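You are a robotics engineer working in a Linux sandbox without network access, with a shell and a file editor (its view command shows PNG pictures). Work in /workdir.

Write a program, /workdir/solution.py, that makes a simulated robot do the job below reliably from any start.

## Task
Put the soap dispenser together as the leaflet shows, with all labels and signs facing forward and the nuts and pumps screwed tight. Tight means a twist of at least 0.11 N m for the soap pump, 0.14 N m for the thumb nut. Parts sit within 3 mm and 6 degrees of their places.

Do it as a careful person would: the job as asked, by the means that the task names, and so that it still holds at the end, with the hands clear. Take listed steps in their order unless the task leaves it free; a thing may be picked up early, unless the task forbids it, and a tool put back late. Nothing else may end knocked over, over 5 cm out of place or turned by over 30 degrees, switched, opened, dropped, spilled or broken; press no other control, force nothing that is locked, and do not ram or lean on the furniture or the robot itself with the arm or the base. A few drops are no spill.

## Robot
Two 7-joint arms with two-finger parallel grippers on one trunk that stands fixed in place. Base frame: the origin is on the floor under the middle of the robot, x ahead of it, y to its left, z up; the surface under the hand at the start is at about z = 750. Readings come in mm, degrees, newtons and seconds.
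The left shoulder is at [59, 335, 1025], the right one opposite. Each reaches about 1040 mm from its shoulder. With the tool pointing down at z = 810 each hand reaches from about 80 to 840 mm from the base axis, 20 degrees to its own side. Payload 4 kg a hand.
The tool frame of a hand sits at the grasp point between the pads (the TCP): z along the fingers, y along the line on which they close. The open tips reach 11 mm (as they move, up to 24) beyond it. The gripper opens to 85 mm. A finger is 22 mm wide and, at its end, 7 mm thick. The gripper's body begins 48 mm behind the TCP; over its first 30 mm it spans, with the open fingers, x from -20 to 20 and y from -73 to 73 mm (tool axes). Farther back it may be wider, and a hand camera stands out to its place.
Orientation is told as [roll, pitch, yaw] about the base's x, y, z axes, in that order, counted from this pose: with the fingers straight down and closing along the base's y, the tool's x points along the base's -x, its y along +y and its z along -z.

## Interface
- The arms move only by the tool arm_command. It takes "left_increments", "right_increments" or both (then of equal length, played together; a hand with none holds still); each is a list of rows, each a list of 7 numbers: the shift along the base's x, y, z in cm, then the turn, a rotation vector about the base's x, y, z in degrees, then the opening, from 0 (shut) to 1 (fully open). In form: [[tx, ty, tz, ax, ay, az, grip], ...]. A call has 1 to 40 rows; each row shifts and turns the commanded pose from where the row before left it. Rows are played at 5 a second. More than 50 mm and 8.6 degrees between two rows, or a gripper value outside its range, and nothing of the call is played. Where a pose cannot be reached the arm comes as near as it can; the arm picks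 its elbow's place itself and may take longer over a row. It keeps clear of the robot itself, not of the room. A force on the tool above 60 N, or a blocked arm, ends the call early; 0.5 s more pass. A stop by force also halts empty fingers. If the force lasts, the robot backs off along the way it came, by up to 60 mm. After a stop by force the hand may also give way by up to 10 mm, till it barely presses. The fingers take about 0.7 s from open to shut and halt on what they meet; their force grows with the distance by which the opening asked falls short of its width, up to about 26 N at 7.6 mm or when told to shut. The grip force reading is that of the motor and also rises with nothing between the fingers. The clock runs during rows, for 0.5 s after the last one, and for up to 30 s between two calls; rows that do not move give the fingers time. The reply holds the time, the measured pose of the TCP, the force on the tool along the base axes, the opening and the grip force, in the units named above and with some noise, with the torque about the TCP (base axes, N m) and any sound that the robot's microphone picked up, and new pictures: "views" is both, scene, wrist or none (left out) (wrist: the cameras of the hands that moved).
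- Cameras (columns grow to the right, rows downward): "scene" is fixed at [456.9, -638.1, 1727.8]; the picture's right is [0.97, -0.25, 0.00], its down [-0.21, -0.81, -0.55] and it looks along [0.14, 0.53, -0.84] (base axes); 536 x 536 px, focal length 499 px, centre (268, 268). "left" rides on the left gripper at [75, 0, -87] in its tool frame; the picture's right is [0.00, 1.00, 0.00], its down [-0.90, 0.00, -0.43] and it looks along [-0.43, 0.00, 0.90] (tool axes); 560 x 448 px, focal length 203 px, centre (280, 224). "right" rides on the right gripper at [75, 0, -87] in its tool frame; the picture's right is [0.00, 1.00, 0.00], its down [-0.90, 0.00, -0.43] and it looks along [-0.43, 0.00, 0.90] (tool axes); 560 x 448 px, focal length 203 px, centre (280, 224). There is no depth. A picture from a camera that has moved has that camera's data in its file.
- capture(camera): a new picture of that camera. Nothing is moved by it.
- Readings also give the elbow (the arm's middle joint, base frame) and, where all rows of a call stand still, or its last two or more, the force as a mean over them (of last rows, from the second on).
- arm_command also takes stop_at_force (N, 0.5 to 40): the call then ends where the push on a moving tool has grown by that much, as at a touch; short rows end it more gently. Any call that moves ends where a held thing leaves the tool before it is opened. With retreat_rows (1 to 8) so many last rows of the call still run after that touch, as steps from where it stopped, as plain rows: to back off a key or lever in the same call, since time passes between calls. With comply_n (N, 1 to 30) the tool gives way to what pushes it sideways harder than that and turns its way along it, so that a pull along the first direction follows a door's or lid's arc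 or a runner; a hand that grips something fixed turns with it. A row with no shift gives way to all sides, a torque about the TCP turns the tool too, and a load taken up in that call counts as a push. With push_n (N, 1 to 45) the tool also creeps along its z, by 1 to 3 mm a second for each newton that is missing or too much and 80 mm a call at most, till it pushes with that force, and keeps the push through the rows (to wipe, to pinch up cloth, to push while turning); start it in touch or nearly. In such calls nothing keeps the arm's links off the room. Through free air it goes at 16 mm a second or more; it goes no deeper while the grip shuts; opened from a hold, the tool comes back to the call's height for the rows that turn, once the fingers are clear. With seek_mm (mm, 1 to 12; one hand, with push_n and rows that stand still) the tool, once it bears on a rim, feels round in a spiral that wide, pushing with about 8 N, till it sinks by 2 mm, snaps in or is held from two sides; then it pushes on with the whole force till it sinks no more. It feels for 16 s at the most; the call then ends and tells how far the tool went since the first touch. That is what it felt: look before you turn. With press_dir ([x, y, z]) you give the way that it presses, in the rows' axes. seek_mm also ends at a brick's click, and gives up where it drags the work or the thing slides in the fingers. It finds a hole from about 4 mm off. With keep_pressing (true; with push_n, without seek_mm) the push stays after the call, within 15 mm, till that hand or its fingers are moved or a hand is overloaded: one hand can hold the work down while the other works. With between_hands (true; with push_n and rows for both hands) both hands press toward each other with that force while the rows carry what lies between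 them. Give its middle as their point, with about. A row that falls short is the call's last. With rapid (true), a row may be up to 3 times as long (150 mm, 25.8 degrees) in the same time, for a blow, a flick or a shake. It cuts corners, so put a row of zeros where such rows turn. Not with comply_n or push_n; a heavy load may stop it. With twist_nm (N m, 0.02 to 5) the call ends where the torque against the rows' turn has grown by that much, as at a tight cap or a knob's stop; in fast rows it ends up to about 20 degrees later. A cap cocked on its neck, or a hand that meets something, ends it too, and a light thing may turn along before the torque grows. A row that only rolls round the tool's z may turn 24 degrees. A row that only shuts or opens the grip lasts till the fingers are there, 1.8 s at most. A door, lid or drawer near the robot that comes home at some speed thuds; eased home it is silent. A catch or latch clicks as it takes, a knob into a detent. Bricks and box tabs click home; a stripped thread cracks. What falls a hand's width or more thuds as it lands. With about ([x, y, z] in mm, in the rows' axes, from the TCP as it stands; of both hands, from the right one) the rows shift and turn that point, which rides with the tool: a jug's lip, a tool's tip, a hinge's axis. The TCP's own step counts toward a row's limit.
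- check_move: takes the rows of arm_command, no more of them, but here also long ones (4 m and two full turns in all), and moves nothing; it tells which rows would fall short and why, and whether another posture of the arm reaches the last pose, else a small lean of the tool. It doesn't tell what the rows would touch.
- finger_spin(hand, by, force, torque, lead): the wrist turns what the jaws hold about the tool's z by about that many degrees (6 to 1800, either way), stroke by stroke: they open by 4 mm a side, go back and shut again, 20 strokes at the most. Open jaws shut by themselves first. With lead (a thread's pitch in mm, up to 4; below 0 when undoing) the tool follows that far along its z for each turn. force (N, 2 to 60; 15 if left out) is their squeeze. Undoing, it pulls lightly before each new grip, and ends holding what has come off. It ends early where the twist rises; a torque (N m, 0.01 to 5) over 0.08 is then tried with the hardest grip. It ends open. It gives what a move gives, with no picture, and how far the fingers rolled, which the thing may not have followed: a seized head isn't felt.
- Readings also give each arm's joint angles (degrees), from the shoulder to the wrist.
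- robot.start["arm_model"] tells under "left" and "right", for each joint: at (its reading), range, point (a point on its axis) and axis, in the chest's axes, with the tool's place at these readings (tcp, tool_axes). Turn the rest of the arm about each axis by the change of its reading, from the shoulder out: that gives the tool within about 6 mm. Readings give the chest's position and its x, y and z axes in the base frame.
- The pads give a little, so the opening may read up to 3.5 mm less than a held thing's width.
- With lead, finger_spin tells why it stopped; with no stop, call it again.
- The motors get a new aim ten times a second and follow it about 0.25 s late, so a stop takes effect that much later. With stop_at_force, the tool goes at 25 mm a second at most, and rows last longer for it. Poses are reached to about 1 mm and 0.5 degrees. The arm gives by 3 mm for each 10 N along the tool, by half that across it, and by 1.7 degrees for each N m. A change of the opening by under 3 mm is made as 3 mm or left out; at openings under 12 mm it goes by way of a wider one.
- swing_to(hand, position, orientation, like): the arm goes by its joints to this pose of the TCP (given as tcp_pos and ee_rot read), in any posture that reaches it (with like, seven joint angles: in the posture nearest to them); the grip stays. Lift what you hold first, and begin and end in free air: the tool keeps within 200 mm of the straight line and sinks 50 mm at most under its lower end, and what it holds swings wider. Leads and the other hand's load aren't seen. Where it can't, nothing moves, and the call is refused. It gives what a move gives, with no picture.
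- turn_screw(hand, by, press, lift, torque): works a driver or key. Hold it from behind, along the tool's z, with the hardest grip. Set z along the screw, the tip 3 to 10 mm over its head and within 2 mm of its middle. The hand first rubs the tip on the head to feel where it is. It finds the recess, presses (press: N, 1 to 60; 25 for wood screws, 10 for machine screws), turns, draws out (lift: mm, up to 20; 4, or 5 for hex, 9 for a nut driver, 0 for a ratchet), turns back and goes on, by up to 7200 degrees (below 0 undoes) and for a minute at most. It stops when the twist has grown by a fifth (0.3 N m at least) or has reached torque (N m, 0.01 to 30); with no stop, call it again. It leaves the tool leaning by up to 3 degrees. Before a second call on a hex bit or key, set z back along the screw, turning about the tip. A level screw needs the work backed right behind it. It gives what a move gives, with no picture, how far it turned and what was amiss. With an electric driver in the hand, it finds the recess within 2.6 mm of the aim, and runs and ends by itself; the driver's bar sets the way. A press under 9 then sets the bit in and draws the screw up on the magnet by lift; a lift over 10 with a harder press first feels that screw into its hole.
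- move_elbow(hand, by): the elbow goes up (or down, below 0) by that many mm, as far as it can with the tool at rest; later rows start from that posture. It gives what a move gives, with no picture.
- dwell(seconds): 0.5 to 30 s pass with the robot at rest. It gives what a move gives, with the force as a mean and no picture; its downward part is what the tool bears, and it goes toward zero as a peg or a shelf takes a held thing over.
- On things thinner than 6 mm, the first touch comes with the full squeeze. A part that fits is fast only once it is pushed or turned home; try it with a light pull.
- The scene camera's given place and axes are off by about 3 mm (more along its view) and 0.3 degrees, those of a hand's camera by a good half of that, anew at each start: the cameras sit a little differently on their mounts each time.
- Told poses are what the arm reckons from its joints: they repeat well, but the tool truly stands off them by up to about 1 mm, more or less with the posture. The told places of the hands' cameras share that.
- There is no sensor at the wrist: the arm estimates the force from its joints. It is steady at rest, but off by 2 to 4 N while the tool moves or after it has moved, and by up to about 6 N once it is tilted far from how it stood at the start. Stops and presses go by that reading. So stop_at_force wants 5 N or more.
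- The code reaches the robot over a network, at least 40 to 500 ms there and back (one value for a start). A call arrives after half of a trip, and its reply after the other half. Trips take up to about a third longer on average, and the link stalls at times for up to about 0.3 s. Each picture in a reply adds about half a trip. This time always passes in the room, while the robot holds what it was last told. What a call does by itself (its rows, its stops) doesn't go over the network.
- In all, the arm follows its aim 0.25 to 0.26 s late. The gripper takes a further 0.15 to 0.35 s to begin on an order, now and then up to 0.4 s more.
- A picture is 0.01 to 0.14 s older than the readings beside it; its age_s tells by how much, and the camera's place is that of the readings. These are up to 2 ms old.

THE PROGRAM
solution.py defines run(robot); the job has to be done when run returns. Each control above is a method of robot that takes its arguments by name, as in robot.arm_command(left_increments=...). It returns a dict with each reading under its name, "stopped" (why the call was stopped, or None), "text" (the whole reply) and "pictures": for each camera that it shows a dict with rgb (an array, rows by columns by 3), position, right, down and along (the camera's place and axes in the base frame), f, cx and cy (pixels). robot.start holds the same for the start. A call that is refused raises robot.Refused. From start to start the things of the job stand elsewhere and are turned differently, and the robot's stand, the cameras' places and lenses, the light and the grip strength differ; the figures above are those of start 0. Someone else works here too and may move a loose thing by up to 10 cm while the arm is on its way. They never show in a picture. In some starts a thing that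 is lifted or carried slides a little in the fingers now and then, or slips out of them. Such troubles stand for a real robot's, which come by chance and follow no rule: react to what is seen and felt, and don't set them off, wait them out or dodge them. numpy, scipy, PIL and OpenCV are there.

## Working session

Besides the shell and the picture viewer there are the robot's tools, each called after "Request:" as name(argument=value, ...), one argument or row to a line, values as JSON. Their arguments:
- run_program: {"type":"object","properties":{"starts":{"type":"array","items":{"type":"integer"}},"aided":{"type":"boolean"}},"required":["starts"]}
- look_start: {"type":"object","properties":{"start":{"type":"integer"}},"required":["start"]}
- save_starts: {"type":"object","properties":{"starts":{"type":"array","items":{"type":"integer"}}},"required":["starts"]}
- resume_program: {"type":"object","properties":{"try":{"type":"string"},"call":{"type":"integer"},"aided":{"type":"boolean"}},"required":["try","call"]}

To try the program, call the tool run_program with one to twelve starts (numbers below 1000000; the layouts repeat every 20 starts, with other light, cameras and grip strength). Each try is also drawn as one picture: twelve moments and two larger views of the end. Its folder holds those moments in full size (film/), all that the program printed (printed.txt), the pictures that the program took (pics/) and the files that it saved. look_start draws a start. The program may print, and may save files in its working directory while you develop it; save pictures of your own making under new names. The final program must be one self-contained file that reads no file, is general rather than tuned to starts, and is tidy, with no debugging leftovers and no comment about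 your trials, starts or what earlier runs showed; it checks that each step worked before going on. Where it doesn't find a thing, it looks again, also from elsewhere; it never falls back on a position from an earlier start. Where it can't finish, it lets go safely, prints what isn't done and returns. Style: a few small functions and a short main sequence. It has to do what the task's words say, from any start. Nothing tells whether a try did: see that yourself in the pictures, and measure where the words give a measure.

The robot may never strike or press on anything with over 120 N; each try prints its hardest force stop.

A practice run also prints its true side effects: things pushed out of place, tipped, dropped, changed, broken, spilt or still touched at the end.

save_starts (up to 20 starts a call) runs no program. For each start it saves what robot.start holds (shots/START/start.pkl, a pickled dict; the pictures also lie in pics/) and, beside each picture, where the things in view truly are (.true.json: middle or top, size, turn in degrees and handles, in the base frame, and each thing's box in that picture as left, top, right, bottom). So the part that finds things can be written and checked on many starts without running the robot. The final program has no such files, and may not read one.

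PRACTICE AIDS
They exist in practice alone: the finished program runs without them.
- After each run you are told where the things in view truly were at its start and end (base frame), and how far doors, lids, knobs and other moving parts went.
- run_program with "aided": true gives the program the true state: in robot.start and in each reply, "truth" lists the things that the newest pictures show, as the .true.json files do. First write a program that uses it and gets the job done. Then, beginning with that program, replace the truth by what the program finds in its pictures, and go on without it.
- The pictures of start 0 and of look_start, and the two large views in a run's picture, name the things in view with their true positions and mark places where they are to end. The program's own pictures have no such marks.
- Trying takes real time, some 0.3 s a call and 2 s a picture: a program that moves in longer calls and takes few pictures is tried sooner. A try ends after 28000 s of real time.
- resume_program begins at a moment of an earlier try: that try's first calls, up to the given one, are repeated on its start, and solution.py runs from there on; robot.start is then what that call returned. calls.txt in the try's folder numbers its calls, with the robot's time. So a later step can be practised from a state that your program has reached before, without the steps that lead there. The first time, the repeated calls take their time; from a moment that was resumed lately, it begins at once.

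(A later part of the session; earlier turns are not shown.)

```bash
cd /workdir; cat src/f_arm* src/g_bench*
```

```text
# ---------------------------------------------------------------- moving

SAFE = 950
DOWN = frame(turn=(0, 180, 0))
STILL = np.zeros(6)


def upright(position, yaw):
    return frame(position) @ spin(yaw) @ DOWN


def attitude(tool):
    """A tool's pose as six numbers: its position, how it leans, and its yaw."""
    lean = tipping(-UP, tool[:3, 2])
    level = frame(turn=-lean) @ tool
    return np.r_[tool[:3, 3], lean[:2], np.degrees(np.arctan2(-level[0, 1], level[1, 1]))]


class Arm:
    """One arm with its camera, and the part that it holds."""

    def __init__(self, robot, side):
        self.robot, self.side, self.sign = robot, side, 1 if side == "left" else -1
        self.shoulder, self.mount, self.white, self.entry = SHOULDERS[side], MOUNT, None, None
        self.aim, self.opening, self.part, self.hold, self.width = frame(), 85, None, None, 0
        self.read(robot.start)

    def read(self, reply):
        position, angles, self.gap, self.joints = (
            reply[f"{self.side}_{name}"] for name in ("tcp_pos", "ee_rot", "finger_gap", "joint angles"))
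        self.tool = frame(position, Rotation.from_euler("xyz", angles, degrees=True).as_rotvec(degrees=True)) @ DOWN
        self.reply, self.roll = reply, -self.sign * self.joints[6]
        if reply.get("stopped") or max(apart(self.aim, self.tool)) > 2:
            self.aim = self.tool
        if self.part:
            self.part.pose = self.tool @ self.hold
        if self.part and self.gap < self.width - 5:
            self.part.pose, self.part = None, None
            raise Trouble("it slipped out of the fingers")
        return reply.get("stopped")

    def posture(self, tool):
        """About how the wrist would be rolled and bent at a pose, and how far from the shoulder it would be."""
        wrist = apply(tool, (0, 0, -310)) - self.shoulder
        stretch, ahead = norm(wrist), unit(wrist)
        along, above = (421 ** 2 - 314 ** 2 + stretch ** 2) / (2 * stretch), unit(UP - ahead * ahead[2])
        outward = 0.99 * above + 0.14 * self.sign * unit(np.array([-ahead[1], ahead[0], 0]))
        forearm = unit(wrist - along * ahead - np.sqrt(max(421 ** 2 - along ** 2, 0)) * outward) @ tool[:3, :3]
        return np.degrees(np.arctan2(forearm[1], forearm[0])), np.degrees(np.arccos(forearm[2])), stretch

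    def strain(self, tool):
        """How awkward a pose and the way down to it are for the arm; endless if it is out of reach."""
        _, bend, stretch = self.posture(tool)
        to_other_shoulder = norm(apply(tool, (0, 0, -310)) - self.shoulder * (1, -1, 1))
        if bend < 108 and 255 < stretch < 712 and to_other_shoulder > 150 and tool[1, 3] * self.sign > -290:
            rolls, bends, _ = np.transpose([self.posture(lifted(tool, z)) for z in (0, 70, 140, 200)])
            roll = abs(rolls).max() / 150
            return roll ** 4 + roll ** 12 / 2 + (20 / (bends.min() + 5)) ** 2 + ((stretch - 490) / 200) ** 2
        return np.inf

    def rolled(self, position, roll):
        """The upright pose at which the wrist has a given roll."""
        return upright(position, roll - self.posture(upright(position, 0))[0])

    def lowest(self, tool):
        """The lowest point of the hand and of what it holds."""
        points = hand_shape(round(self.gap), True).corners
        points = apply(tool, np.r_[points, apply(self.hold, self.part.shape.corners)] if self.part else points)
        return points[points[:, 2] < points[:, 2].min() + 1].mean(0)

    def aloft(self, tool, height=SAFE):
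        return lifted(tool, max(height - self.lowest(tool)[2], 0))

    def eased(self, tool):
        """A pose that bends the wrist too much or is too far off is leant towards the shoulder, about its lowest point."""
        pivot = self.lowest(tool)
        while np.greater(self.posture(tool)[1:], (111, 714)).any() and tool[2, 2] < -0.3:
            axis = unit(np.cross(apply(tool, (0, 0, -310)) - pivot, self.shoulder - pivot))
            tool = frame(pivot, 0.5 * axis) @ frame(-pivot) @ tool
        return tool

    def play(self, rows, **options):
        """Plays rows of shifts and turns, and tells why they were stopped, if they were."""
        for batch in (rows[first:first + 40] for first in range(0, len(rows), 40)):
            for row in batch:
                self.aim = moved(self.aim, row[:3], row[3:])
            batch = [np.r_[row[:3] / 10, row[3:], self.opening / 85].tolist() for row in batch]
            if stopped := self.read(self.robot.arm_command(**{f"{self.side}_increments": batch}, **options)):
                return stopped

    def follow(self, poses, pace=48, **options):
        """Moves through poses and tells whether a touch ended that early."""
        rows, at = [], self.aim
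        for pose in map(self.eased, poses):
            shift, turn = between(at, pose)
            count = int(max(norm(shift) / pace, norm(turn) / 8.4)) + 1
            rows, at = rows + [np.r_[shift, turn] / count] * count, pose
        blocked = bool(self.play(rows + [STILL], **options)) or max(apart(self.tool, at)) > (5 if options else 15)
        if blocked and not options:
            raise Blocked("the arm fell short")
        self.aim = moved(self.aim, *(0.3 * miss for miss in between(self.aim, self.tool)))
        return blocked

    def lower(self, tool, pace=5):
        """Goes to a pose from straight above, and tells whether it touched something first."""
        way = [lifted(tool, z) for z in steps(max(self.tool[2, 3] - tool[2, 3], 0), 0, 25)]
        legs = [way[:1], way] if apart(way[0], self.tool)[0] > 3 else [way]
        return any(self.follow(leg, pace, stop_at_force=8) for leg in legs)

    def feel(self):
        """Presses down lightly and feels around for an opening."""
        self.play([STILL] * 2, push_n=8, seek_mm=5, press_dir=[0, 0, -1])
        self.aim = self.tool

    def slides(self):
        """Nudges the held part to both sides, and tells whether it is free to follow."""
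        ends = []
        for distance in 2.5, -5, 2.5:
            self.play([np.r_[self.tool[:3, 1] * distance / 4, 0, 0, 0]] * 4 + [STILL] * 2)
            ends.append(self.tool)
        self.aim = self.tool
        return apart(*ends[:2])[0] > 3.5

    def check_hold(self, view):
        """Learns how the held part sits in the fingers, if a picture shows that it has slid."""
        part, pads = self.part, self.tool @ frame((0, 0, finger_tip(self.gap) - 6))
        share = fit(part.shape, part.pose, [view], [], pads, (0.2, 0.2, 0.2, 0.01, 0.01, 0.01))[0]
        options = [(share + 1.5 / np.sqrt(len(view.contour(part.shape, part.pose, [])[0]) + 15), part.pose)]
        for drop, tilt in product((0, 3, 6, 10, 15), (0, -3, 3, -7, 7)) if share < 0.6 else ():
            guess = lifted(pads @ frame(turn=(0, tilt, 0)) @ inv(pads) @ part.pose, -drop)
            share, pose = fit(part.shape, guess, [view], [], pads, (1.5, 0.3, 1, 0.5, 3, part.twist))
            options.append((share - 0.006 * (drop + abs(tilt)), pose))
        part.pose = best(options)[1]
        self.hold = inv(self.tool) @ part.pose
        view.load = [(part.shape, part.pose)]

    def reach_in(self, distance):
        """Goes on along the fingers, to under something. The hand comes back that way before it next rises."""
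        if distance:
            self.entry = self.aim
            self.follow([backed(self.aim, -distance)], 5, stop_at_force=8)

    def rise(self, height=SAFE):
        if self.entry is not None:
            entry, self.entry = self.entry, None
            self.follow([entry], 8)
        if (rest := height - self.lowest(self.tool)[2]) > 5:
            self.follow([lifted(self.aim, z) for z in steps(0, rest, 45)[1:]])

    def travel(self, goal):
        """Goes up, and over everything to above a pose, turning the way round that the wrist allows."""
        self.rise()
        if abs(wrap(self.roll - self.posture(self.tool)[0])) > 25:
            self.unwind()
        start, change = attitude(self.tool), attitude(self.aloft(goal)) - attitude(self.tool)

        def route(turn):
            span = np.r_[change[:5], turn]
            ways = start + np.outer(steps(0, 1, 1 / max(norm(span[:3]) / 45, norm(span[3:]) / 8, 1)), span)
            return [self.aloft(frame(way[:3], (*way[3:5], 0)) @ spin(way[5]) @ DOWN) for way in ways]

        rolls = np.unwrap([self.roll, *(self.posture(tool)[0] for tool in route(wrap(change[5])))], period=360)
        self.follow(route(wrap(change[5]) - 360 * int(rolls[-1] / 195))[1:])

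    def tool_at(self, joints):
        """Where the tool is at some joint angles."""
        model, tool = self.robot.start["arm_model"][self.side], frame(self.robot.start["chest position"])
        for at, point, axis, angle in zip(model["at"], model["point"], model["axis"], joints):
            tool = tool @ frame(point, np.multiply(axis, angle - at)) @ frame(np.negative(point))
        return tool @ frame(model["tcp"], Rotation.from_matrix(model["tool_axes"]).inv().as_rotvec(degrees=True))

    def unwind(self):
        """Swings into the usual posture, with the elbow up. A wrist that is bent backwards is first led through straight."""
        with suppress(Blocked):
            self.rise(SAFE + 60)
        if self.joints[5] < -10:
            with suppress(Blocked):
                self.follow(map(self.tool_at, np.linspace(self.joints, [0, 10, 0, 80, 0, 90, 0], 30)), 30)
        angles = Rotation.from_matrix((self.tool @ DOWN)[:3, :3]).as_euler("xyz", degrees=True)
        like = [0, 20, 0, 80, 0, 80, -self.sign * float(self.posture(self.tool)[0])]
        with suppress(self.robot.Refused):
            self.read(self.robot.swing_to(hand=self.side, position=self.tool[:3, 3].tolist(), orientation=angles.tolist(), like=like))

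    def park(self):
        spot = upright((430, 510 * self.sign, 1110), 180)
        if apart(self.tool, spot)[0] > 10:
            self.travel(spot)
            self.unwind()

    def set_fingers(self, opening):
        self.opening = opening
        self.play([STILL] * 2)


# ---------------------------------------------------------------- the table

SURE, ENOUGH = 0.55, 0.42
Plan = namedtuple("Plan", "arm grip target")


def crowding(tool, opening, cloud, way=-UP):
    """What it costs to bring the hand straight to a pose past a cloud of points; endless if it would hit one."""
    hand, cost = hand_shape(opening, True), 0
    swept = np.r_[apply(tool, hand.corners), apply(tool, hand.corners) - 300 * way]
    if swept[:, 2].min() < TABLE + 0.5:
        return np.inf
    points = cloud[((cloud > swept.min(0) - 15) & (cloud < swept.max(0) + 15)).all(1)]
    for margin, price in (12, 0.5), (6, 1), (3, 2), (1.5, 3), (0, 25), (-2.5, np.inf):
        points = hand.meets(tool, points, margin, way)
        cost += price if len(points) else 0
    return cost


class Bench:
    """Both arms, and what is known of the things on the table."""

    def __init__(self, robot):
        self.arms = [Arm(robot, side) for side in ("left", "right")]
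        self.active, self.refused = None, robot.Refused
        self.stand = stand = Thing("stand", STAND)
        board, rack, self.rest = Thing("refill board", BOARD), Thing("pump board", RACK), Thing("plate rest", REST)
        kinds = ("shampoo", GREEN, -70), ("conditioner", ORANGE, 0), ("body wash", PURPLE, 70)
        self.plate = Plate("lock plate", None, stand, (0, 16, 118), self.rest)
        self.parts = [*(Bottle(f"{kind} refill", colour, stand, (x, 16, 12), board) for kind, colour, x in kinds),
                      self.plate,
                      Nut("left thumb nut", GOLD, stand, (-125, 16, 126), rack),
                      Nut("right thumb nut", GOLD, stand, (125, 16, 126), rack),
                      *(Pump(f"{kind} pump", BLACK, stand, (x, 16, 132), rack) for kind, _, x in kinds),
                      *(Sign(f"{kind} sign", colour, stand, (x, -35, 12), board) for kind, colour, x in kinds)]
        self.things = [self.stand, board, rack, Thing("leaflet", LEAFLET), *self.parts, self.rest]

    def others(self, *skipped):
        held = [arm.part for arm in self.arms]
        return [(thing.shape, thing.pose) for thing in self.things if thing.pose is not None and thing not in (*skipped, *held)]

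    def cloud(self, *skipped):
        """Points on the things; of those close above each other only the highest."""
        points = np.concatenate([np.zeros((0, 3))] + [apply(pose, shape.cloud) for shape, pose in self.others(*skipped)])
        points = points[np.argsort(-points[:, 2])]
        return points[np.unique(points // (0.7, 0.7, 15) @ (1e6, 1e2, 1), return_index=True)[1]]

    def move(self, thing, pose):
        for rider in self.parts:
            if rider.base is thing and rider.pose is not None:
                rider.pose = pose @ inv(thing.pose) @ rider.pose
        thing.pose = pose

    def use(self, arm):
        self.arms[arm.sign > 0].park()
        self.active = arm
        return arm

    def park(self):
        for arm in self.arms:
            arm.park()
        return True

    def look(self, arm):
        arm.play([STILL], views="wrist")
        view = View(arm, arm.reply["pictures"][arm.side])
        if arm.part:
            arm.check_hold(view)
        return view

    def look_from(self, arm, tool, opening=85):
        self.use(arm).rise()
        arm.opening = opening
        arm.travel(tool)
        if arm.tool[2, 3] > tool[2, 3] + 10 and arm.lower(tool):
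            raise Trouble("something is in the way")
        return self.look(arm)

    def in_sight(self, thing, views):
        """Whether enough of a thing should show for a fit."""
        count = sum(len(view.contour(thing.shape, thing.pose, self.others(thing))[0]) for view in views)
        return count > (25 if thing.loose else 100)

    def find(self, thing, views):
        """Fits a thing where it is expected or else anywhere on the table, and tells whether it was found."""
        others = self.others(thing)
        quality, pose = best(judge(thing, guess, views, others) for guess in thing.expected())
        if quality < SURE and not thing.tightened:
            rival = best(judge(thing, guess, views, others) for guess in thing.guesses(views))
            quality, pose = rival if rival[0] > quality + 0.06 else (quality, pose)
        if quality > ENOUGH:
            self.move(thing, pose)
        return quality > ENOUGH

    def orient(self, part, views):
        """Picks the likeliest of a part's lookalike poses, and tells whether it is clearly the one."""
        others, habit = self.others(part), 0.1 if part.base is self.stand and not part.thread else 0.02
        options = [part.compare(pose, views, others) for pose in part.lookalikes(part.pose)]
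        options = [(quality + 0.25 * marking(part, pose, views, others) - habit * (apart(pose, part.pose)[1] > 12), pose)
                   for quality, pose in options if quality > best(options)[0] - 0.12]
        merit, part.pose = best(options)
        pointer = unit(part.mark.mean(0) - part.middle)
        return all(merit > other + 0.1 for other, pose in options if (pose[:3, :3] @ pointer) @ (part.pose[:3, :3] @ pointer) < 0.65)

    def overview(self):
        views = []
        for arm in self.arms:
            own = [self.look_from(arm, upright((x, y * arm.sign, 1060), yaw * arm.sign))
                   for x, y, yaw in ((450, 120, 90), (540, 260, 180), (450, 330, 270))]
            table = grid(steps(330, 600, 10), steps(-200, 150, 10), [TABLE])
            arm.white = np.median(np.concatenate([view.probe(view.rgb, table, []) for view in own]), 0)
            views += own
        return views

    def calibrate(self, arm, views):
        things = [thing for thing in self.things[:3] if self.find(thing, views)]
        close = [self.look_from(arm, arm.rolled(self.stand.pose[:3, 3] + 225 * UP, roll * arm.sign), opening)
                 for roll, opening in ((120, 85), (0, 50), (-120, 20))]
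        calibrate(arm, things, close + [view for view in views if view.arm is arm], self.others)

    def survey(self):
        """Looks over the whole table and finds everything that is not on the stand yet."""
        views = self.overview()
        if not self.find(self.stand, views):
            raise Trouble("the stand is not to be seen")
        for arm in self.arms[::-1]:
            if arm.mount is MOUNT:
                self.calibrate(arm, views)
        self.find(self.stand, views)
        for thing in self.things[1:-1]:
            if thing.base is not self.stand and not self.find(thing, views):
                thing.pose = None
        for part in self.parts:
            if part.base is not self.stand and part.pose is not None:
                self.orient(part, views)
                self.seat(part)
        if self.rest.pose is None and self.plate.pose is not None:
            self.rest.pose = lifted(self.plate.pose, TABLE - self.plate.pose[2, 3])
        return True

    def seat(self, part):
        """Notes what a part stands on."""
        points = apply(part.pose, part.shape.cloud)
        touched = (base for base in (self.stand, part.store)
                   if base.pose is not None and base.shape.distance(apply(inv(base.pose), points)).min() < 2.5)
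        part.base = self.stand if part.in_place() else next(touched, None)

    def vantages(self, part):
        """Poses from which to see a part from all round: first from safely above, then from as low as there is room."""
        middle, cloud = apply(part.pose, part.middle), self.cloud()
        arm = min(self.arms, key=lambda arm: arm.posture(upright(middle, 0))[2] - 80 * (arm is self.active))
        faces = [np.clip(arm.sign * arm.posture(part.pose @ upright(part.middle, yaw + 90))[0], -150, 150) for yaw in part.faces]
        for rolls, heights in ((110, -110, 0), [975]), ((*faces, -50, 50, 145, -145, 0), steps(middle[2] + 70, 975, 30)):
            for roll in rolls:
                side = arm.rolled(middle, roll * arm.sign) @ frame((60, 0, 0))
                tools = (arm.eased(lifted(side, height - middle[2])) for height in heights)
                tool = next((tool for tool in tools if arm.posture(tool)[2] > 260 and crowding(tool, 85, cloud) == 0), None)
                if tool is not None and exposed((tool @ MOUNT)[:3, 3], apply(part.pose, part.core), self.others(part)).mean() > 0.2:
                    yield arm, tool

    def inspect(self, part):
        """Looks at a part from around it until it is clear how it lies. Tells whether it was there."""
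        views = []
        for arm, tool in self.vantages(part):
            views.append(self.look_from(arm, tool))
            if len(views) > 1:
                if not all(self.find(thing, views) for thing in (part.base, part) if thing):
                    return False
                if self.orient(part, views):
                    part.refine(views, self.others(part))
                    break
        self.seat(part)
        return len(views) > 1

    def search(self, part):
        """Looks for a part from close by, all over the table."""
        for arm, y, x in product(self.arms[::-1], (430, 260, 90), (620, 380)):
            part.pose = None
            views = [self.look_from(arm, arm.rolled((x, y * arm.sign, 990), roll)) for roll in (90, -90)]
            if self.find(part, views) and self.inspect(part):
                return True

    def locate(self, part):
        """Makes sure of where a part is, and searches for it if it has gone."""
        if part.pose is None or not (self.inspect(part) or part.tightened):
            part.pose, part.base = None, None
            self.survey()
            if not (part.pose is not None and self.inspect(part) or self.search(part)):
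                raise Trouble("it is nowhere to be seen")

    def easiest(self, part, pose, targets):
        """What it costs at the least to bring a part from a pose to one of some targets, and the plan for that."""
        cloud = self.cloud(part)

        def room(grip, at):
            tool, points = at @ grip.pose, np.r_[cloud, apply(at, part.shape.cloud)]
            cost = 2 * sum(np.allclose(tool, tried, atol=(0.4, 0.4, 0.4, 60)) for tried in part.tried)
            cost += crowding(backed(tool, grip.reach), grip.opening, points)
            return cost + crowding(tool, grip.opening, points, tool[:3, 2]) if grip.reach and cost < np.inf else cost

        slanted = [grip._replace(cost=grip.cost + 12, reach=80) for grip in part.grips if -0.85 < (pose @ grip.pose)[2, 2]]
        options, least, easiest = [], np.inf, None
        for arm, grip in product(self.arms, part.grips + slanted * (pose is part.pose) if targets else []):
            cost = grip.cost + max(arm.strain(backed(pose @ grip.pose, distance)) for distance in {0, grip.reach})
            if cost < np.inf and (cost := cost + room(grip, pose)) < np.inf:
                options += [(cost + to.cost + arm.strain(to.pose @ grip.pose), Plan(arm, grip, to)) for to in targets]
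        for cost, plan in sorted(options, key=lambda option: option[0]):
            if cost < least and (cost := cost + room(plan.grip._replace(reach=0), plan.target.pose)) < least:
                least, easiest = cost, plan
        return least, easiest

    def plan(self, part):
        """How to bring a part to its place, or else to a free spot from which that is easier."""
        cost, plan = self.easiest(part, part.pose, part.targets())
        if cost > 25 and part.store.pose is not None:
            cloud, spots = self.cloud(part), []
            for spot in part.spots():
                nearby = cloud[cloud[:, 2] > (spot.pose[2, 3] + 10 if spot.socket else TABLE + 9)]
                if not len(part.shape.meets(spot.pose, nearby, 12)) and max(apart(spot.pose, part.pose)) > 15:
                    onward = min(self.easiest(part, spot.pose, part.targets())[0], 40) if spot.socket else spot.cost
                    spots.append(spot._replace(cost=onward))
            detour, other = self.easiest(part, part.pose, spots)
            plan = other if detour + 10 < cost else plan
        return plan
```

```bash
cd /workdir; cat src/h_job*; cat dev/debug.py
```

```text
# ---------------------------------------------------------------- the job

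def home_in(bench, arm, thing, place, height):
    """Brings the hand to a height above a place on a thing, watching that thing on the way. Returns the tool's goal."""
    hold, sidestep = (lambda: arm.hold, arm.part.sidestep) if arm.part else (frame, 0)
    for _ in range(4 if arm.part else 1):
        views = []
        for side, raised in (sidestep, arm.aloft), (-sidestep, partial(lifted, height=height)):
            before = thing.pose
            views.append(bench.look_from(arm, raised(before @ place @ inv(hold()) @ frame((0, side, 0))), arm.opening))
            if bench.in_sight(thing, views) and not bench.find(thing, views):
                raise Trouble(f"the {thing.name} is not where it was")
            if max(apart(before, thing.pose, place[:3, 3])) > 8:
                break
        else:
            return thing.pose @ place @ inv(hold())
    raise Trouble(f"the {thing.name} has been moved")


def approach(bench, arm, part, grip, guide):
    """Brings the open hand closely over a part, steering by the part itself or by its base. Returns the tool's goal."""
    bench.use(arm).set_fingers(grip.opening)
    tool, top = backed(part.pose @ grip.pose, grip.reach), apply(part.pose, part.shape.corners)[:, 2].max()
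    return home_in(bench, arm, guide, inv(guide.pose) @ tool, max(top + 15 - arm.lowest(tool)[2], 0))


def grasp(arm, goal, grip):
    if arm.lower(goal) and arm.tool[2, 3] > goal[2, 3] + 2.5:
        raise Trouble("the fingers met something")
    arm.reach_in(grip.reach)
    arm.set_fingers(0)
    if abs(arm.gap - grip.width) > 3.5:
        arm.set_fingers(grip.opening)
        raise Trouble("the fingers did not close on it")


def draw_out(arm, distance, **options):
    """Lifts the held part a little. If it hangs on to something, it is set back, to be let go there."""
    start = arm.tool
    if arm.follow([lifted(arm.aim, distance)], 5, **options) or arm.reply[f"{arm.side}_ft_force"][2] < -8:
        arm.part = None
        arm.follow([start], 5)
        raise Trouble("it is stuck")


def pick(bench, arm, part, grip):
    grasp(arm, approach(bench, arm, part, grip, part.holders and part.base or part), grip)
    arm.hold = inv(arm.tool) @ part.pose
    arm.hold[1, 3] -= apply(arm.hold, part.middle)[1]
    arm.part, arm.width, part.base = part, arm.gap, None
    part.origin = moved(part.pose, -grip.reach * arm.tool[:3, 2] * (1, 1, 0))
    draw_out(arm, 3 if grip.reach else part.depth + 6, stop_at_force=16)


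def let_go(arm, opening):
    arm.part = None
    arm.set_fingers(opening)
    arm.follow([lifted(arm.aim, 25)], 8)


def insert(arm, goal, socket):
    """Lowers the held part to its goal, twisting it or feeling for the way in if it catches. Tells whether it got there.
    A nut that stands on top of its stud is nearly as low as one that is on it, but it slides."""
    part = arm.part
    enough = goal[2, 3] + (min(0.6 + part.depth / 3, 3.5) if socket else 7)
    for twist in part.wiggles if socket else [0]:
        arm.lower(lifted(goal @ arm.hold @ spin(twist) @ inv(arm.hold), -7), 2.5)
        if arm.tool[2, 3] < enough and not (socket and isinstance(part, Nut) and arm.slides()):
            return True
    if socket and (height := arm.tool[2, 3]) < goal[2, 3] + 15:
        arm.feel()
        if arm.tool[2, 3] < height - 1.5:
            arm.lower(lifted(arm.tool, goal[2, 3] - 7 - arm.tool[2, 3]), 2.5)
    return arm.tool[2, 3] < enough + 1


def put(bench, arm, part, grip, target):
    for x, y in (0, 0), (0, 0), (1.3, 0), (-1.3, 0), (0, 1.3), (0, -1.3):
        if insert(arm, moved(home_in(bench, arm, target.base, target.place, part.depth + 12), (x, y, 0)), target.socket):
            part.base, part.started, part.tried = target.base, False, [] if target.socket else part.tried
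            return let_go(arm, grip.opening)
        draw_out(arm, 12)
    raise Trouble("it does not go in")


def drag(bench, part):
    """Slides a part that the fingers cannot get round towards the open, under the shut finger tips."""
    cloud, heights, options = bench.cloud(part), apply(part.pose, part.shape.corners)[:, 2], []
    top, nearby = np.r_[apply(part.pose, part.middle)[:2], heights.max() + finger_tip(0)], cloud[cloud[:, 2] > heights.min() + 2]
    for shift in (apply(spin(heading), (40, 0, 0)) for heading in range(0, 360, 30)):
        clutter = max(280 - top[0] - shift[0], 0) + sum(len(part.shape.meets(moved(part.pose, shift * share), nearby, margin)) * price
                                                        for share, margin, price in ((0.3, -1, 1), (1, -1, 1), (1, 20, 0.2)))
        for arm, tool in product(bench.arms, (upright(top, yaw) for yaw in range(0, 360, 30))):
            effort = sum(arm.strain(at) + crowding(at, 0, cloud) for at in (tool, moved(tool, shift)))
            options.append((-clutter - effort, arm, tool, shift))
    merit, arm, tool, shift = best(options)
    if merit == -np.inf or part.holders and part.pose[2, 2] > 0.99:
        raise Trouble("there is no room to take it")
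    bench.look_from(arm, lifted(tool, 20), 0)
    arm.lower(lifted(tool, -15), 2.5)
    arm.follow([lifted(arm.tool, -2), moved(arm.tool, shift - 2 * UP)], 4, stop_at_force=20)
    arm.rise()
    part.pose, part.base = moved(part.pose, shift), None


def recover(arm):
    """Sets a held part down where it was taken, or else just lets go, and clears off."""
    if arm.part:
        goal = arm.part.origin @ inv(arm.hold)
        arm.travel(goal)
        arm.lower(lifted(goal, -10))
    if arm.opening == 0:
        let_go(arm, min(arm.gap + 12, 85))
    arm.rise()


def roll(arm, angle, lead=0):
    """Turns the tool clockwise about its own axis, following a thread."""
    count, axis = int(abs(angle) / 22) + 1, arm.aim[:3, 2]
    if arm.play([np.r_[axis * lead / 360, axis] * angle / count] * count + [STILL]):
        raise Trouble("the turn was stopped")


def straddle(bench, part):
    """Brings the open hand over a part on its thread. Returns the arm, the grip and the tool's position for turning."""
    _, arm, grip = best((-abs(arm.posture(part.pose @ grip.pose)[0]) / 300 - arm.strain(arm.rolled(part.pose[:3, 3], 0)), arm, grip)
                        for arm, grip in product(bench.arms, part.grips) if not grip.cost)
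    position = approach(bench, arm, part, grip, bench.stand)[:3, 3]
    position[2] = apply(bench.stand.pose @ part.place, grip.pose[:3, 3])[2] + 1
    return arm, grip, position


def wind(arm, part, grip, position, angle):
    """Turns a part on its thread stroke by stroke, clockwise or back. Once it is tight, the fingers slip on it."""
    way, angle = np.sign(angle), abs(angle)
    while angle > 0:
        grasp(arm, upright(position, attitude(arm.aim)[5]), grip)
        stroke = min(angle, max(way * arm.posture(arm.tool)[0] + part.sweep / 2, 10))
        roll(arm, way * stroke, part.lead)
        arm.set_fingers(grip.opening)
        if (angle := angle - stroke) > 0:
            arm.follow([lifted(arm.aim, part.overhang)])
            roll(arm, -way * part.sweep)
    let_go(arm, grip.opening)


def clinch(arm, top):
    """Turns a nut on with the shut finger tips pressed on it, which twists harder than a grip. Returns how proud it stands."""
    arm.set_fingers(0)
    roll(arm, arm.posture(arm.tool)[0] - 70)
    arm.follow([upright(top + (finger_tip(0) + 3) * UP, attitude(arm.aim)[5])], 8)
    stopped = any(arm.play(rows, push_n=26) for rows in ([STILL] * 5, [np.r_[0, 0, 0, -10 * UP]] * 14 + [STILL]))
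    height = arm.tool[2, 3] - finger_tip(0) - top[2]
    arm.play([np.r_[10 * UP, 0, 0, 0]] * 4 + [STILL])
    if stopped:
        raise Trouble("the last turn was stopped")
    return height


def screw_nut(bench, nut):
    arm, grip, position = straddle(bench, nut)
    wind(arm, nut, grip, position, 360 * (nut.thread / nut.lead + 0.6))
    if not -1.5 < clinch(arm, apply(bench.stand.pose @ nut.place, nut.shape.corners[:, 2].max() * UP)) < 2.5:
        raise Trouble("it has not gone down its thread")
    nut.pose, nut.tightened = bench.stand.pose @ nut.place, True
    return True


def screw_pump(bench, pump):
    """The thread has two whole turns and a little more, so the spout is first turned back by that allowance."""
    yaw = pump.offset()[1][2]
    arm, grip, position = straddle(bench, pump)
    grasp(arm, upright(position + UP, attitude(arm.aim)[5]), grip)
    arm.follow([lifted(arm.aim, 3)], 1.5)
    roll(arm, yaw - pump.allowance)
    pump.started = True
    wind(arm, pump, grip, position, 760)
    pump.pose, pump.tightened = bench.stand.pose @ pump.place, True


def undo_pump(bench, pump):
    """Unscrews a pump that has not ended up right, so that it can be started anew."""
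    yaw = pump.offset()[1][2]
    arm, grip, position = straddle(bench, pump)
    if pump.tightened and pump.undone:
        pump.allowance -= np.clip(yaw / 2, -7, 7)
    pump.tightened, pump.undone = False, True
    wind(arm, pump, grip, position, yaw - 1080)
    pump.pose, pump.started = bench.stand.pose @ lifted(pump.place, pump.thread), False


def advance(bench, part):
    """Looks how far a part has got and does the next thing for it. Tells whether it was finished already."""
    bench.locate(part)
    if part.finished():
        return True
    if not (part.tightened or part.in_place()):
        if not (plan := bench.plan(part)):
            return drag(bench, part)
        arm, grip, target = plan
        part.tried += [part.pose @ grip.pose, target.pose @ grip.pose]
        pick(bench, arm, part, grip)
        put(bench, arm, part, grip, target)
    elif isinstance(part, Nut):
        return screw_nut(bench, part)
    else:
        (screw_pump if -45 < part.offset()[1][2] < 15 and not part.started else undo_pump)(bench, part)


def persist(bench, name, step):
    """Repeats a step until it reports success or has gone wrong three times, and clears off in between."""
    troubles = 0
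    for _ in range(8):
        try:
            for arm in bench.arms:
                recover(arm)
            if step():
                return True
        except (Trouble, bench.refused) as trouble:
            print(f"{name}: {trouble}")
            if (troubles := troubles + 1) == 3:
                break
    return False


def assemble(bench):
    """Works through the leaflet's steps; within a step a stubborn part waits for the others. Returns what is left."""
    waiting = list(bench.parts)
    for kind in Bottle, Plate, Nut, Pump, Sign:
        for part in 4 * bench.parts:
            if isinstance(part, kind) and part in waiting and persist(bench, part.name, partial(advance, bench, part)):
                waiting.remove(part)
        if any(isinstance(part, kind) for part in waiting):
            break
    return waiting


def run(robot):
    bench = Bench(robot)
    waiting = assemble(bench) if persist(bench, "survey", bench.survey) else bench.parts
    persist(bench, "parking", bench.park)
    print("Not done: " + ", ".join(part.name for part in waiting) if waiting else "The dispenser is complete.")


# ================================================================ DEV WRAPPER
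import time as _time, pickle as _pickle, traceback as _tb
np.set_printoptions(precision=1, suppress=True, linewidth=200)
_L = open('debug.txt', 'w'); _S = dict(t=0, n=0, truth={}, bench=None, looks=[], calls=[])
def _log(*a): print(f"[{_S['n']} {_S['t']:.0f}s]", *a, file=_L, flush=True)
def _p(T):
    if T is None: return 'None'
    return '%.1f,%.1f,%.1f y%.1f t%.1f' % (*T[:3, 3], np.degrees(np.arctan2(T[1, 0], T[0, 0])), np.degrees(np.arccos(np.clip(T[2, 2], -1, 1))))
def _tool(a): return '%s %.1f,%.1f,%.1f lean %.0f,%.0f yaw %.0f' % (a.side[0], *attitude(a.tool)) + ' roll %.0f/%.0f' % (a.roll, a.posture(a.tool)[0])
_MID = {STAND: (0, 0, 67.5), BOTTLE: (0, 0, 67.5), PLATE: (0, 0, 4), NUT: (0, 0, 7), PUMP: (0, -7.5, -26), SIGN: (0, 0, 14), BOARD: (0, 0, 8), RACK: (0, 0, 59), LEAFLET: (0, 0, 133), REST: (0, 0, 10)}
def _err(thing, pose=None):
    pose = thing.pose if pose is None else pose
    if pose is None: return ''
    key = 'soap pump' if thing.shape is PUMP else 'thumb nut' if thing.shape is NUT else thing.name
    c = apply(pose, _MID[thing.shape]); T = [t for t in _S['truth'] if key in t['name']]
    if not T: return ''
    t = min(T, key=lambda t: norm(c - t['centre']))
    return 'ERR %s y%.0f T%d' % (c - t['centre'], wrap(np.degrees(np.arctan2(pose[1, 0], pose[0, 0])) - t['yaw']), t['tilt'])
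class _Robot:
    def __init__(s, r): s.r = r; s.start = r.start; s.Refused = r.Refused
    def __getattr__(s, name):
        def call(**kw):
            try: r = getattr(s.r, name)(**kw)
            except s.r.Refused as e: _log('REFUSED', name, e); raise
            _S['n'] += 1; _S['t'] = r.get('time', _S['t'])
            if r.get('pictures'): _S['truth'] = r.get('truth', [])
            side = kw.get('hand') or ('left' if 'left_increments' in kw else 'right')
            extra = [l[:170] for l in r['text'].split('\n') if l and not l.startswith(('left_', 'right_', 'chest', 'time', 'stopped', 'strokes')) and 'allow a turn' not in l and 'picture' not in l]
            if r.get('stopped') or extra: _log('   >', name, side[0], (r.get('stopped') or '')[:100], *extra, r.get(side + '_tcp_pos'), 'F', r.get(side + '_ft_force'), r.get(side + '_ft_torque'), 'gap', r.get(side + '_finger_gap'))
            _S['calls'].append((_S['n'], name, side, {k: v for k, v in r.items() if k.startswith(side) or k in ('time', 'stopped')}))
            return r
        return call
def _wrap(owner, name, before=None, after=None):
    get = owner.get if isinstance(owner, dict) else lambda n: getattr(owner, n)
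    f = get(name)
    def g(*a, **k):
        if before: before(*a, **k)
        t0 = _time.process_time(); r = f(*a, **k); _S['cpu'] = _time.process_time() - t0
        if after: after(r, *a, **k)
        return r
    owner.__setitem__(name, g) if isinstance(owner, dict) else setattr(owner, name, g)
_G = globals(); _Q = []
_wrap(_G, 'judge', after=lambda r, *a, **k: _Q.append(r[0]))
_M = []
_wrap(_G, 'marking', after=lambda r, *a: _M.append(r))
_wrap(Bench, '__init__', after=lambda r, b, *a: _S.update(bench=b))
_wrap(Bench, 'find', lambda *a: _Q.clear(), lambda r, b, t, v: _log('  find', t.name, len(v), 'v', r, 'q %.2f/%.2f n%d' % (_Q[0] if _Q else 0, max(_Q, default=0), len(_Q)), _p(t.pose), _err(t), '%.1fs' % _S['cpu']))
_wrap(Bench, 'orient', lambda *a: (_Q.clear(), _M.clear()), lambda r, b, t, v: t.shape is not PLATE and _log('  orient', t.name, r, ' '.join('%.0f' % (100 * q) for q in sorted(_Q)[::-1][:4]), 'm', ' '.join('%.0f' % (10 * m) for m in _M[:5]), _p(t.pose), _err(t)))
def _after_look(v, b, a):
    _S['looks'].append(dict(n=_S['n'], side=a.side, tool=a.tool, gap=a.gap, mount=a.mount, white=a.white, held=a.part and a.part.name, hold=a.hold, before=_S['hold'], poses={t.name: t.pose for t in b.things}, truth=_S['truth']))
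    if a.part:
        d = between(_S['hold'], a.hold); _log(' look', _tool(a), *(('HOLD change', *d) if norm(d[0]) > .01 else ()), 'held', _err(a.part))
    else: _log(' look', _tool(a))
_wrap(Bench, 'look', lambda b, a: _S.update(hold=a.hold), _after_look)
_wrap(_G, 'drag', lambda b, p: _log('DRAG', p.name, _p(p.pose)), lambda r, b, p: _log('DRAGGED', _tool(b.active), _p(p.pose)))
_wrap(Bench, 'plan', after=lambda r, b, p: r and _log('PLAN', p.name, r[0].side, 'grip', attitude(r[1].pose), 'REACH' * bool(r[1].reach), 'to', r[2].base.name, _p(r[2].place), 'rolls %.0f %.0f' % (r[0].posture(p.pose @ r[1].pose)[0], r[0].posture(r[2].pose @ r[1].pose)[0]), '%.1fs' % _S['cpu']))
_wrap(Arm, 'slides', after=lambda r, a: _log(' SLIDES', r, *(np.array(c[3][a.side + '_tcp_pos']) - _S['calls'][-4][3][a.side + '_tcp_pos'] for c in _S['calls'][-3:])))
_wrap(Part, 'in_place', after=lambda r, p: _log('IN_PLACE', p.name, r, *p.offset()))
_wrap(Bench, 'survey', lambda b: _log('SURVEY'))
_wrap(Arm, 'unwind', lambda a: _log(' unwind', _tool(a), a.reply[a.side + '_joint angles']), lambda r, a: _log('     ->', _tool(a), a.reply[a.side + '_joint angles']))
_wrap(_G, 'pick', after=lambda r, b, a, p, g: _log(' picked', p.name, _tool(a), 'gap', a.gap))
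_wrap(_G, 'let_go', lambda a, o: _log(' let go', _tool(a), a.part and _p(inv(_S['bench'].stand.pose) @ a.part.pose)))
for _n in ('screw_nut', 'screw_pump', 'undo_pump'): _wrap(_G, _n, lambda b, p, n=_n: _log(n.upper(), p.name, *p.offset()), lambda r, b, p: _log(' screwed', _tool(b.active)))
_wrap(Pump, 'finished', after=lambda r, p: p.tightened and _log('FINAL', p.name, r, *p.offset(), _err(p)))
_wrap(Nut, 'finished', after=lambda r, p: p.tightened and _log('FINAL', p.name, r, *p.offset(), _err(p)))
_wrap(_G, 'clinch', lambda a, t: _log(' clinch', t), lambda r, *a: _log('FINAL nut %.1f' % r))
_wrap(_G, 'persist', lambda b, n, *a: (_log('=====', n), _S.setdefault('marks', {}).update({_S['n']: _state(b, n)})), lambda r, b, n, *a: _log('===== done', n, r))
_wrap(_G, 'insert', lambda a, g, s: _log(' insert goal %.1f,%.1f,%.1f' % tuple(g[:3, 3]), 'aim err', *between(a.aim, a.tool)), lambda r, a, g, s: _log(' inserted', r, *between(g, a.tool)))
def _state(b, name):
    return dict(name=name, arms=[{k: getattr(a, k) for k in ('mount', 'white', 'opening')} for a in b.arms],
                things=[dict({k: v for k, v in vars(t).items() if k in ('pose', 'origin', 'started', 'tightened')}, base=t.base and t.base.name) for t in b.things])
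def _trouble(self, *a):
    Exception.__init__(self, *a); _log('TROUBLE', *a, '@', '<'.join(f.name for f in _tb.extract_stack()[::-1][1:9] if f.name not in ('g', '<listcomp>', '<genexpr>')))
Trouble.__init__ = _trouble
_run = run
def run(robot):
    try: _run(_Robot(robot))
    except BaseException:
        _log(_tb.format_exc()); print(_tb.format_exc()[-500:])
    finally:
        _log('END cpu %.0f' % _time.process_time()); _pickle.dump(dict(looks=_S['looks'], calls=_S['calls'], marks=_S.get('marks')), open('looks.pkl', 'wb'))
```

```bash
cd /workdir; ls runs | tail -30; cat dev/seg.sh; cat tmp/d1.py; cat dev/bdrop.py
```

```text
055_start94
056_start93
057_start102
058_start101
059_start101
060_start101
061_start103
061_start104
061_start105
061_start106
061_start107
061_start108
061_start109
061_start111
061_start122
061_start133
061_start134
061_start141
062_start142
062_start143
062_start144
062_start145
062_start146
062_start147
062_start148
062_start149
062_start150
062_start151
062_start152
062_start153
#!/bin/bash
# seg.sh run from to
awk -F'[][ ]' -v a=$2 -v b=$3 '$2>=a && $2<=b' /workdir/runs/$1/debug.txt | sed 's/stopped in row \([0-9]*\) ([a-z]* hand): the force on the tool changed by as much as was asked; the commanded/touch row \1/; s/stopped in row \([0-9]*\) ([a-z]* hand): the torque grew by the amount asked; the commanded pose is now the mea[a-z]*/twist row \1/; s/arm_command //' | grep -v "unwind\|     ->" | cut -c1-${4:-190}
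import pickle,glob,re,sys,numpy as np
for f in sorted(sum([glob.glob(f'runs/{p}_*') for p in sys.argv[1:]],[])):
    d=pickle.load(open(f+'/looks.pkl','rb')); L=open(f+'/debug.txt').read().split('\n')
    for i,line in enumerate(L):
        if m:=re.match(r'\[(\d+) \d+s\] DROP (.* refill)',line):
            n,name=int(m[1]),m[2]
            T=[t for l in d['looks'] if n<l['n']<n+25 for t in l['truth'] if t['name']==name]; t=T[0] if T else None
            j=next((k for k in range(i+1,len(L)) if ' DROP ' in L[k] or 'RESULT' in L[k]),len(L)-1)
            F=[x for x in L[i:j] if 'find '+name in x]; tr=[x.split('TROUBLE ')[1].split(' @')[0] for x in L[i+2:j] if 'TROUBLE' in x]
            first=re.search(r'v (\w+) q (\S+)',F[0]); e=re.search(r'ERR (\[.*\])',F[0])
            bad='False' in L[j] and 'RESULT' in L[j]
            if bad or tr or not e or np.abs(eval(re.sub(r'\s+',',',e[1].replace('[ ','[').replace('[ ','[').replace(' ]',']').replace(' ]',']')).replace('[,','['))).max()>4:
                print(f[10:],n,name[:5],t and ([int(x) for x in t['centre']],t['tilt']),first[1],first[2],e and e[1],'FAIL' if bad else 'ok',set(tr) or '')
            else: print('.',end='')

# ================================================================ BOTTLE DROP EXPERIMENT
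_D = dict(count={}, rng=None)
_play = Arm.play
def _dropping(arm, rows, **options):
    _D['rng'] = rng = _D['rng'] or np.random.default_rng(int(abs(arm.robot.start['left_tcp_pos'][0] * 10)) + _SEED)
    part = arm.part
    if part and type(part).__name__ in _KINDS and _D['count'].get(part.name, 0) < _MAX and arm.lowest(arm.tool)[2] > 900 and 8 < len(rows) <= 40 and not options:
        _D['count'][part.name] = _D['count'].get(part.name, 0) + 1
        k = int(len(rows) * rng.random() ** 0.5) - 2; k = max(k, 0)
        rows = (list(rows) + [STILL] * 6)[:min(k + 5, 40)]
        batch = [np.r_[row[:3] / 10, row[3:], (min(arm.gap + 10, 85) if i >= k else 0) / 85].tolist() for i, row in enumerate(rows)]
        part.pose, arm.part = None, None
        arm.read(arm.robot.arm_command(**{f"{arm.side}_increments": batch})); arm.aim = arm.tool
        _log('DROP', part.name, k, len(rows), _tool(arm))
        raise Trouble('it slipped out of the fingers')
    return _play(arm, rows, **options)
Arm.play = _dropping
_SEED, _KINDS, _MAX = 0, ['Bottle'], 2
Bench.search = lambda b, p: None
def assemble(bench):
    left = []
    for part in bench.parts[:3]:
        while True:
            n = _D['count'].get(part.name, 0); done = False; troubles = 0
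            for _ in range(5):
                try:
                    for arm in bench.arms: recover(arm)
                    if done := advance(bench, part): break
                except Trouble as trouble:
                    print(part.name, trouble); troubles += 1
                    if _D['count'].get(part.name, 0) > n or 'nowhere' in str(trouble) or troubles == 3: break
            if _D['count'].get(part.name, 0) == n: break
        _log('===== RESULT', part.name, done)
        if not done: left.append(part)
    return left
```

```bash
cd /workdir; cat dev/rp.py; cat tmp/t2.py; echo ------; cat tmp/t4.py; cat dev/ed.py
```

```text
"""replay helpers: R=Run('018_start0'); R.view(n); R.bench(n)"""
import sys,pickle,types,glob,json
sys.path.insert(0,'/workdir/dev')
from off import *
ns={}; source('abcdefgh',ns); globals().update({k:v for k,v in ns.items() if not k.startswith('__')})
_start=pickle.load(open('/workdir/shots/0/start.pkl','rb'))
class Run:
    def __init__(s,name):
        s.dir=f'/workdir/runs/{name}'; d=pickle.load(open(s.dir+'/looks.pkl','rb')); s.looks={l['n']:l for l in d['looks']}; s.calls=d['calls']
        F=sorted((f[:-4] for f in glob.glob(s.dir+'/pics/*.png')),key=lambda f:int(f.split('/')[-1].split('_')[0])); s.files=dict(zip(list(s.looks)[::-1],F[::-1]))
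        s.b=Bench(types.SimpleNamespace(start=_start,Refused=KeyError)); s.t={t.name:t for t in s.b.things}
    def view(s,n,load=True,mount=None):
        l=s.looks[n]; f=s.files[n]; p=json.load(open(f+'.json')); p['rgb']=np.array(Image.open(f+'.png').convert('RGB'))
        last=[k for k in s.looks.values() if k['side']==l['side']][-1]
        a=types.SimpleNamespace(side=l['side'],tool=l['tool'],gap=l['gap'],mount=last['mount'] if mount is None else mount,white=last['white']); v=View(a,p); v.l=l
        if load and l['held']: v.load=[(s.t[l['held']].shape,l['poses'][l['held']])]
        return v
    def bench(s,n):
        l=s.looks[n]
        for k,p in l['poses'].items(): s.t[k].pose=p
        for a in s.b.arms: a.part=s.t[l['held']] if l['held'] and a.side==l['side'] else None
        return s.b
    def draw(s,n,names=(),size=(700,560),focus=None,g=.8,pad=25,after=False):
        v=s.view(n,False); b=s.bench(n); P=[]
        if after:
            m=min([k for k in s.looks if k>n],default=n); b=s.bench(m)
        for k in names:
            t=s.t[k]; P.append(v.contour(t.shape,t.pose,b.others(t))[0])
        P=np.concatenate(P) if P else np.zeros((0,3))
        if focus is None:
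            F=apply(v.camera,np.array([[-280,-224,v.focal],[280,224,v.focal]])); pad=0
        else: F=apply(s.t[focus].pose,s.t[focus].shape.cloud)
        return crop(v,F,size,pad,g,False,P if len(P) else None,str(n))
def P(T): return '%.1f,%.1f,%.1f y%.1f t%.1f' % (*T[:3, 3], np.degrees(np.arctan2(T[1, 0], T[0, 0])), np.degrees(np.arccos(np.clip(T[2, 2], -1, 1))))
import sys,time; sys.path.insert(0,'/workdir/dev')
from reg import *
R=Run('061_start107'); t=R.t['body wash refill']
for L in [150,152,154,158,160,162],[184,186],[216,218],[206,208,210],[206,208],[202,204],[164,166]:
    b=R.bench(L[-1]); V=[R.view(n) for n in L]; t.pose=None; t.origin=frame(); t0=time.time()
    p=tumble(t,V); truth=R.looks[L[0]]['truth']; ok=b.find(t,V)
    print(L,err(t,p,truth),ok,ok and (err(t,t.pose,truth),'%.2f'%judge(t,t.pose,V,b.others(t))[0]),'%.1fs'%(time.time()-t0))
------
import sys,time; sys.path.insert(0,'/workdir/dev')
from reg import *
def vol(part,views): return np.dstack([evidence(views, part.colour, TABLE + z)[64:-64, 64:-64] for z in range(0, 220, 4)])
def tumble(part, volume, power, halo, N=1500):
    volume=volume**power
    random = np.random.default_rng(0); core=shuffled(part.shape.cloud)[:120]; core=core*(.9,.9,1); body=np.r_[core,part.halo]-part.middle
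    cells = random.normal(np.unravel_index(gaussian_filter(volume, 4).argmax(), volume.shape), 4, (N, 3))
    turns = Rotation.random(N, random)
    for spread in np.geomspace(3, 0.2, 10):
        cells, turns = random.normal(cells, spread), Rotation.from_rotvec(random.normal(0, spread / 12, (N, 3))) * turns
        tints = map_coordinates(volume, (cells[:, None] + body @ turns.inv().as_matrix() / 4).T, order=1)
        misfit = halo*tints[len(core):].mean(0) - tints[:len(core)].mean(0) + (turns.apply(UP)[:, 2] < -0.5)
        fittest = np.argsort(misfit)[:N//20].repeat(20)
        cells, turns = cells[fittest], turns[fittest]
    return frame(np.r_[CORNER, TABLE] + 4 * cells[0], turns[0].as_rotvec(degrees=True)) @ frame(np.negative(part.middle))
R=Run('061_start107'); t=R.t['body wash refill']
for L in [150,152,154,158,160,162],[184,186],[216,218],[206,208,210]:
    b=R.bench(L[-1]); V=[R.view(n) for n in L]; v=vol(t,V); truth=R.looks[L[0]]['truth']
    for power,halo in (1,0),(1,1),(3,0),(3,.5),(3,1): print(L,power,halo,err(t,tumble(t,v,power,halo),truth))
import glob
def sub(key,*pairs):
    p=glob.glob(f'/workdir/src/{key}_*.py')[0] if len(key)==1 else key; s=open(p).read()
    for a,b in zip(pairs[::2],pairs[1::2]):
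        assert s.count(a)==1,(s.count(a),a)
        s=s.replace(a,b)
    open(p,'w').write(s)
def cut(key,a,b,new):
    p=glob.glob(f'/workdir/src/{key}_*.py')[0] if len(key)==1 else key; s=open(p).read()
    assert s.count(a)==1,(s.count(a),a)
    i=s.index(a); j=s.index(b,i+1) if b else len(s)
    open(p,'w').write(s[:i]+new+s[j:])
```

```bash
cd /workdir; dev/seg.sh 062_start142 121 200 200 | grep -v "  find\|orient" | head -60
```

```text
[121 405s]    > l  left hand out of reach, approached as far as the arm can: row 20 (row 20: joint 4, 6 at its end (1 is at the shoulder); short by 5.0 mm and 4.0 degrees) [431.9, 66.7, 1006.8] F [-1.
[121 405s] TROUBLE the arm fell short @ follow<travel<look_from<home_in<put<advance<assemble<run
[124 421s]    > l touch row 6 p [582.9, 199.4, 794.9] F [0.2, -1.0, -0.1] [0.31, 0.28, 0.11] gap 48.0
[124 421s]  let go l 582.9,199.4,794.9 lean -11,-4 yaw -48 roll 157/140 -214.1,165.5,25.4 y144.4 t85.6
[129 428s]  look l 571.8,273.0,974.6 lean -0,0 yaw -92 roll 114/100
[131 436s]  look l 529.8,169.1,974.5 lean 0,-0 yaw 47 roll -69/-107
[131 436s] IN_PLACE shampoo refill False [-144.1  149.4   13.2] [ -37.1 -102.4  112.7]
[131 436s] IN_PLACE shampoo refill False [-144.1  149.4   13.2] [ -37.1 -102.4  112.7]
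[131 436s] IN_PLACE shampoo refill False [-144.1  149.4   13.2] [ -37.1 -102.4  112.7]
[131 436s] PLAN shampoo refill left grip [ -0.  -15.9  49.3  75.   -0.  -90. ]  to stand -70.0,16.0,12.0 y0.0 t0.0 rolls 140 -155 1.0s
[136 453s]  look l 581.4,199.5,971.6 lean -11,-4 yaw -48 roll 116/143
[141 467s]  look l 582.1,199.9,846.3 lean -11,-5 yaw -48 roll 135/141
[144 475s]  picked shampoo refill l 582.6,199.6,822.6 lean -11,-4 yaw -48 roll 133/140 gap 48.0
[146 484s]    > l  left hand out of reach, approached as far as the arm can: row 20 (row 20: joint 4, 6 at its end (1 is at the shoulder); short by 5.0 mm and 4.0 degrees) [433.1, 66.5, 1006.8] F [-0.
[146 484s] TROUBLE the arm fell short @ follow<travel<look_from<home_in<put<advance<assemble<run
[149 501s]    > l touch row 6 p [583.4, 199.3, 794.5] F [0.0, -0.1, 0.7] [0.03, 0.13, 0.19] gap 48.0
[149 501s]  let go l 583.4,199.3,794.5 lean -11,-4 yaw -48 roll 157/139 -213.8,166.5,25.4 y144.2 t85.7
[154 510s]  look l 573.1,272.9,974.1 lean -0,0 yaw -92 roll 114/100
[156 517s]  look l 530.4,169.4,973.3 lean 0,-0 yaw 48 roll -68/-107
[156 517s] IN_PLACE shampoo refill False [-144.   149.8   13.4] [ -37.5 -102.2  112.7]
[156 517s] IN_PLACE shampoo refill False [-144.   149.8   13.4] [ -37.5 -102.2  112.7]
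[156 517s] IN_PLACE shampoo refill False [-144.   149.8   13.4] [ -37.5 -102.2  112.7]
[156 517s] PLAN shampoo refill left grip [ -0.  -15.9  49.3  75.   -0.  -90. ]  to stand -70.0,16.0,12.0 y0.0 t0.0 rolls 139 -155 3.3s
[161 537s]  look l 584.3,200.6,975.1 lean -11,-4 yaw -48 roll 116/143
[166 552s]  look l 583.2,199.7,847.0 lean -11,-4 yaw -48 roll 134/140
[169 560s]  picked shampoo refill l 583.4,199.3,823.7 lean -11,-4 yaw -48 roll 133/140 gap 48.0
[171 571s]    > l  left hand out of reach, approached as far as the arm can: row 19 (row 19: joint 4, 6 at its end (1 is at the shoulder); short by 4.0 mm and 3.0 degrees) [433.0, 66.2, 1005.9] F [-1.
[171 571s] TROUBLE the arm fell short @ follow<travel<look_from<home_in<put<advance<assemble<run
[171 571s] ===== RESULT shampoo refill False
[174 587s]    > l touch row 6 p [583.2, 199.7, 795.9] F [-0.8, -0.1, 2.1] [0.18, 0.02, 0.35] gap 48.0
[174 587s]  let go l 583.2,199.7,795.9 lean -11,-4 yaw -48 roll 157/139 -214.2,165.6,25.7 y144.0 t85.8
[179 595s]  look l 477.0,459.0,975.1 lean -0,-0 yaw -72 roll 108/99
[181 602s]  look l 471.4,346.2,975.2 lean 0,-0 yaw 68 roll -61/-106
[185 614s]  look l 554.7,400.0,975.7 lean -0,0 yaw 178 roll -15/-3
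[188 621s]  look l 531.9,354.6,895.3 lean 0,0 yaw 128 roll -54/-46
[192 632s]  look l 535.3,447.0,895.2 lean 0,-0 yaw -132 roll 22/43
[192 632s] IN_PLACE conditioner refill False [-422.2  -17.9   -4. ] [-0.  -0.  13.8]
[192 632s] IN_PLACE conditioner refill False [-422.2  -17.9   -4. ] [-0.  -0.  13.8]
[192 632s] IN_PLACE conditioner refill False [-422.2  -17.9   -4. ] [-0.  -0.  13.8]
[192 632s] PLAN conditioner refill left grip [   0.     0.   133.2   -0.     0.  -105. ]  to stand 0.0,16.0,12.0 y0.0 t0.0 rolls -14 24 1.2s
[196 640s]  look l 495.6,402.3,972.6 lean -0,0 yaw 166 roll -27/-15
[199 645s]  look l 495.1,402.5,930.2 lean 0,-0 yaw 167 roll -27/-14
```

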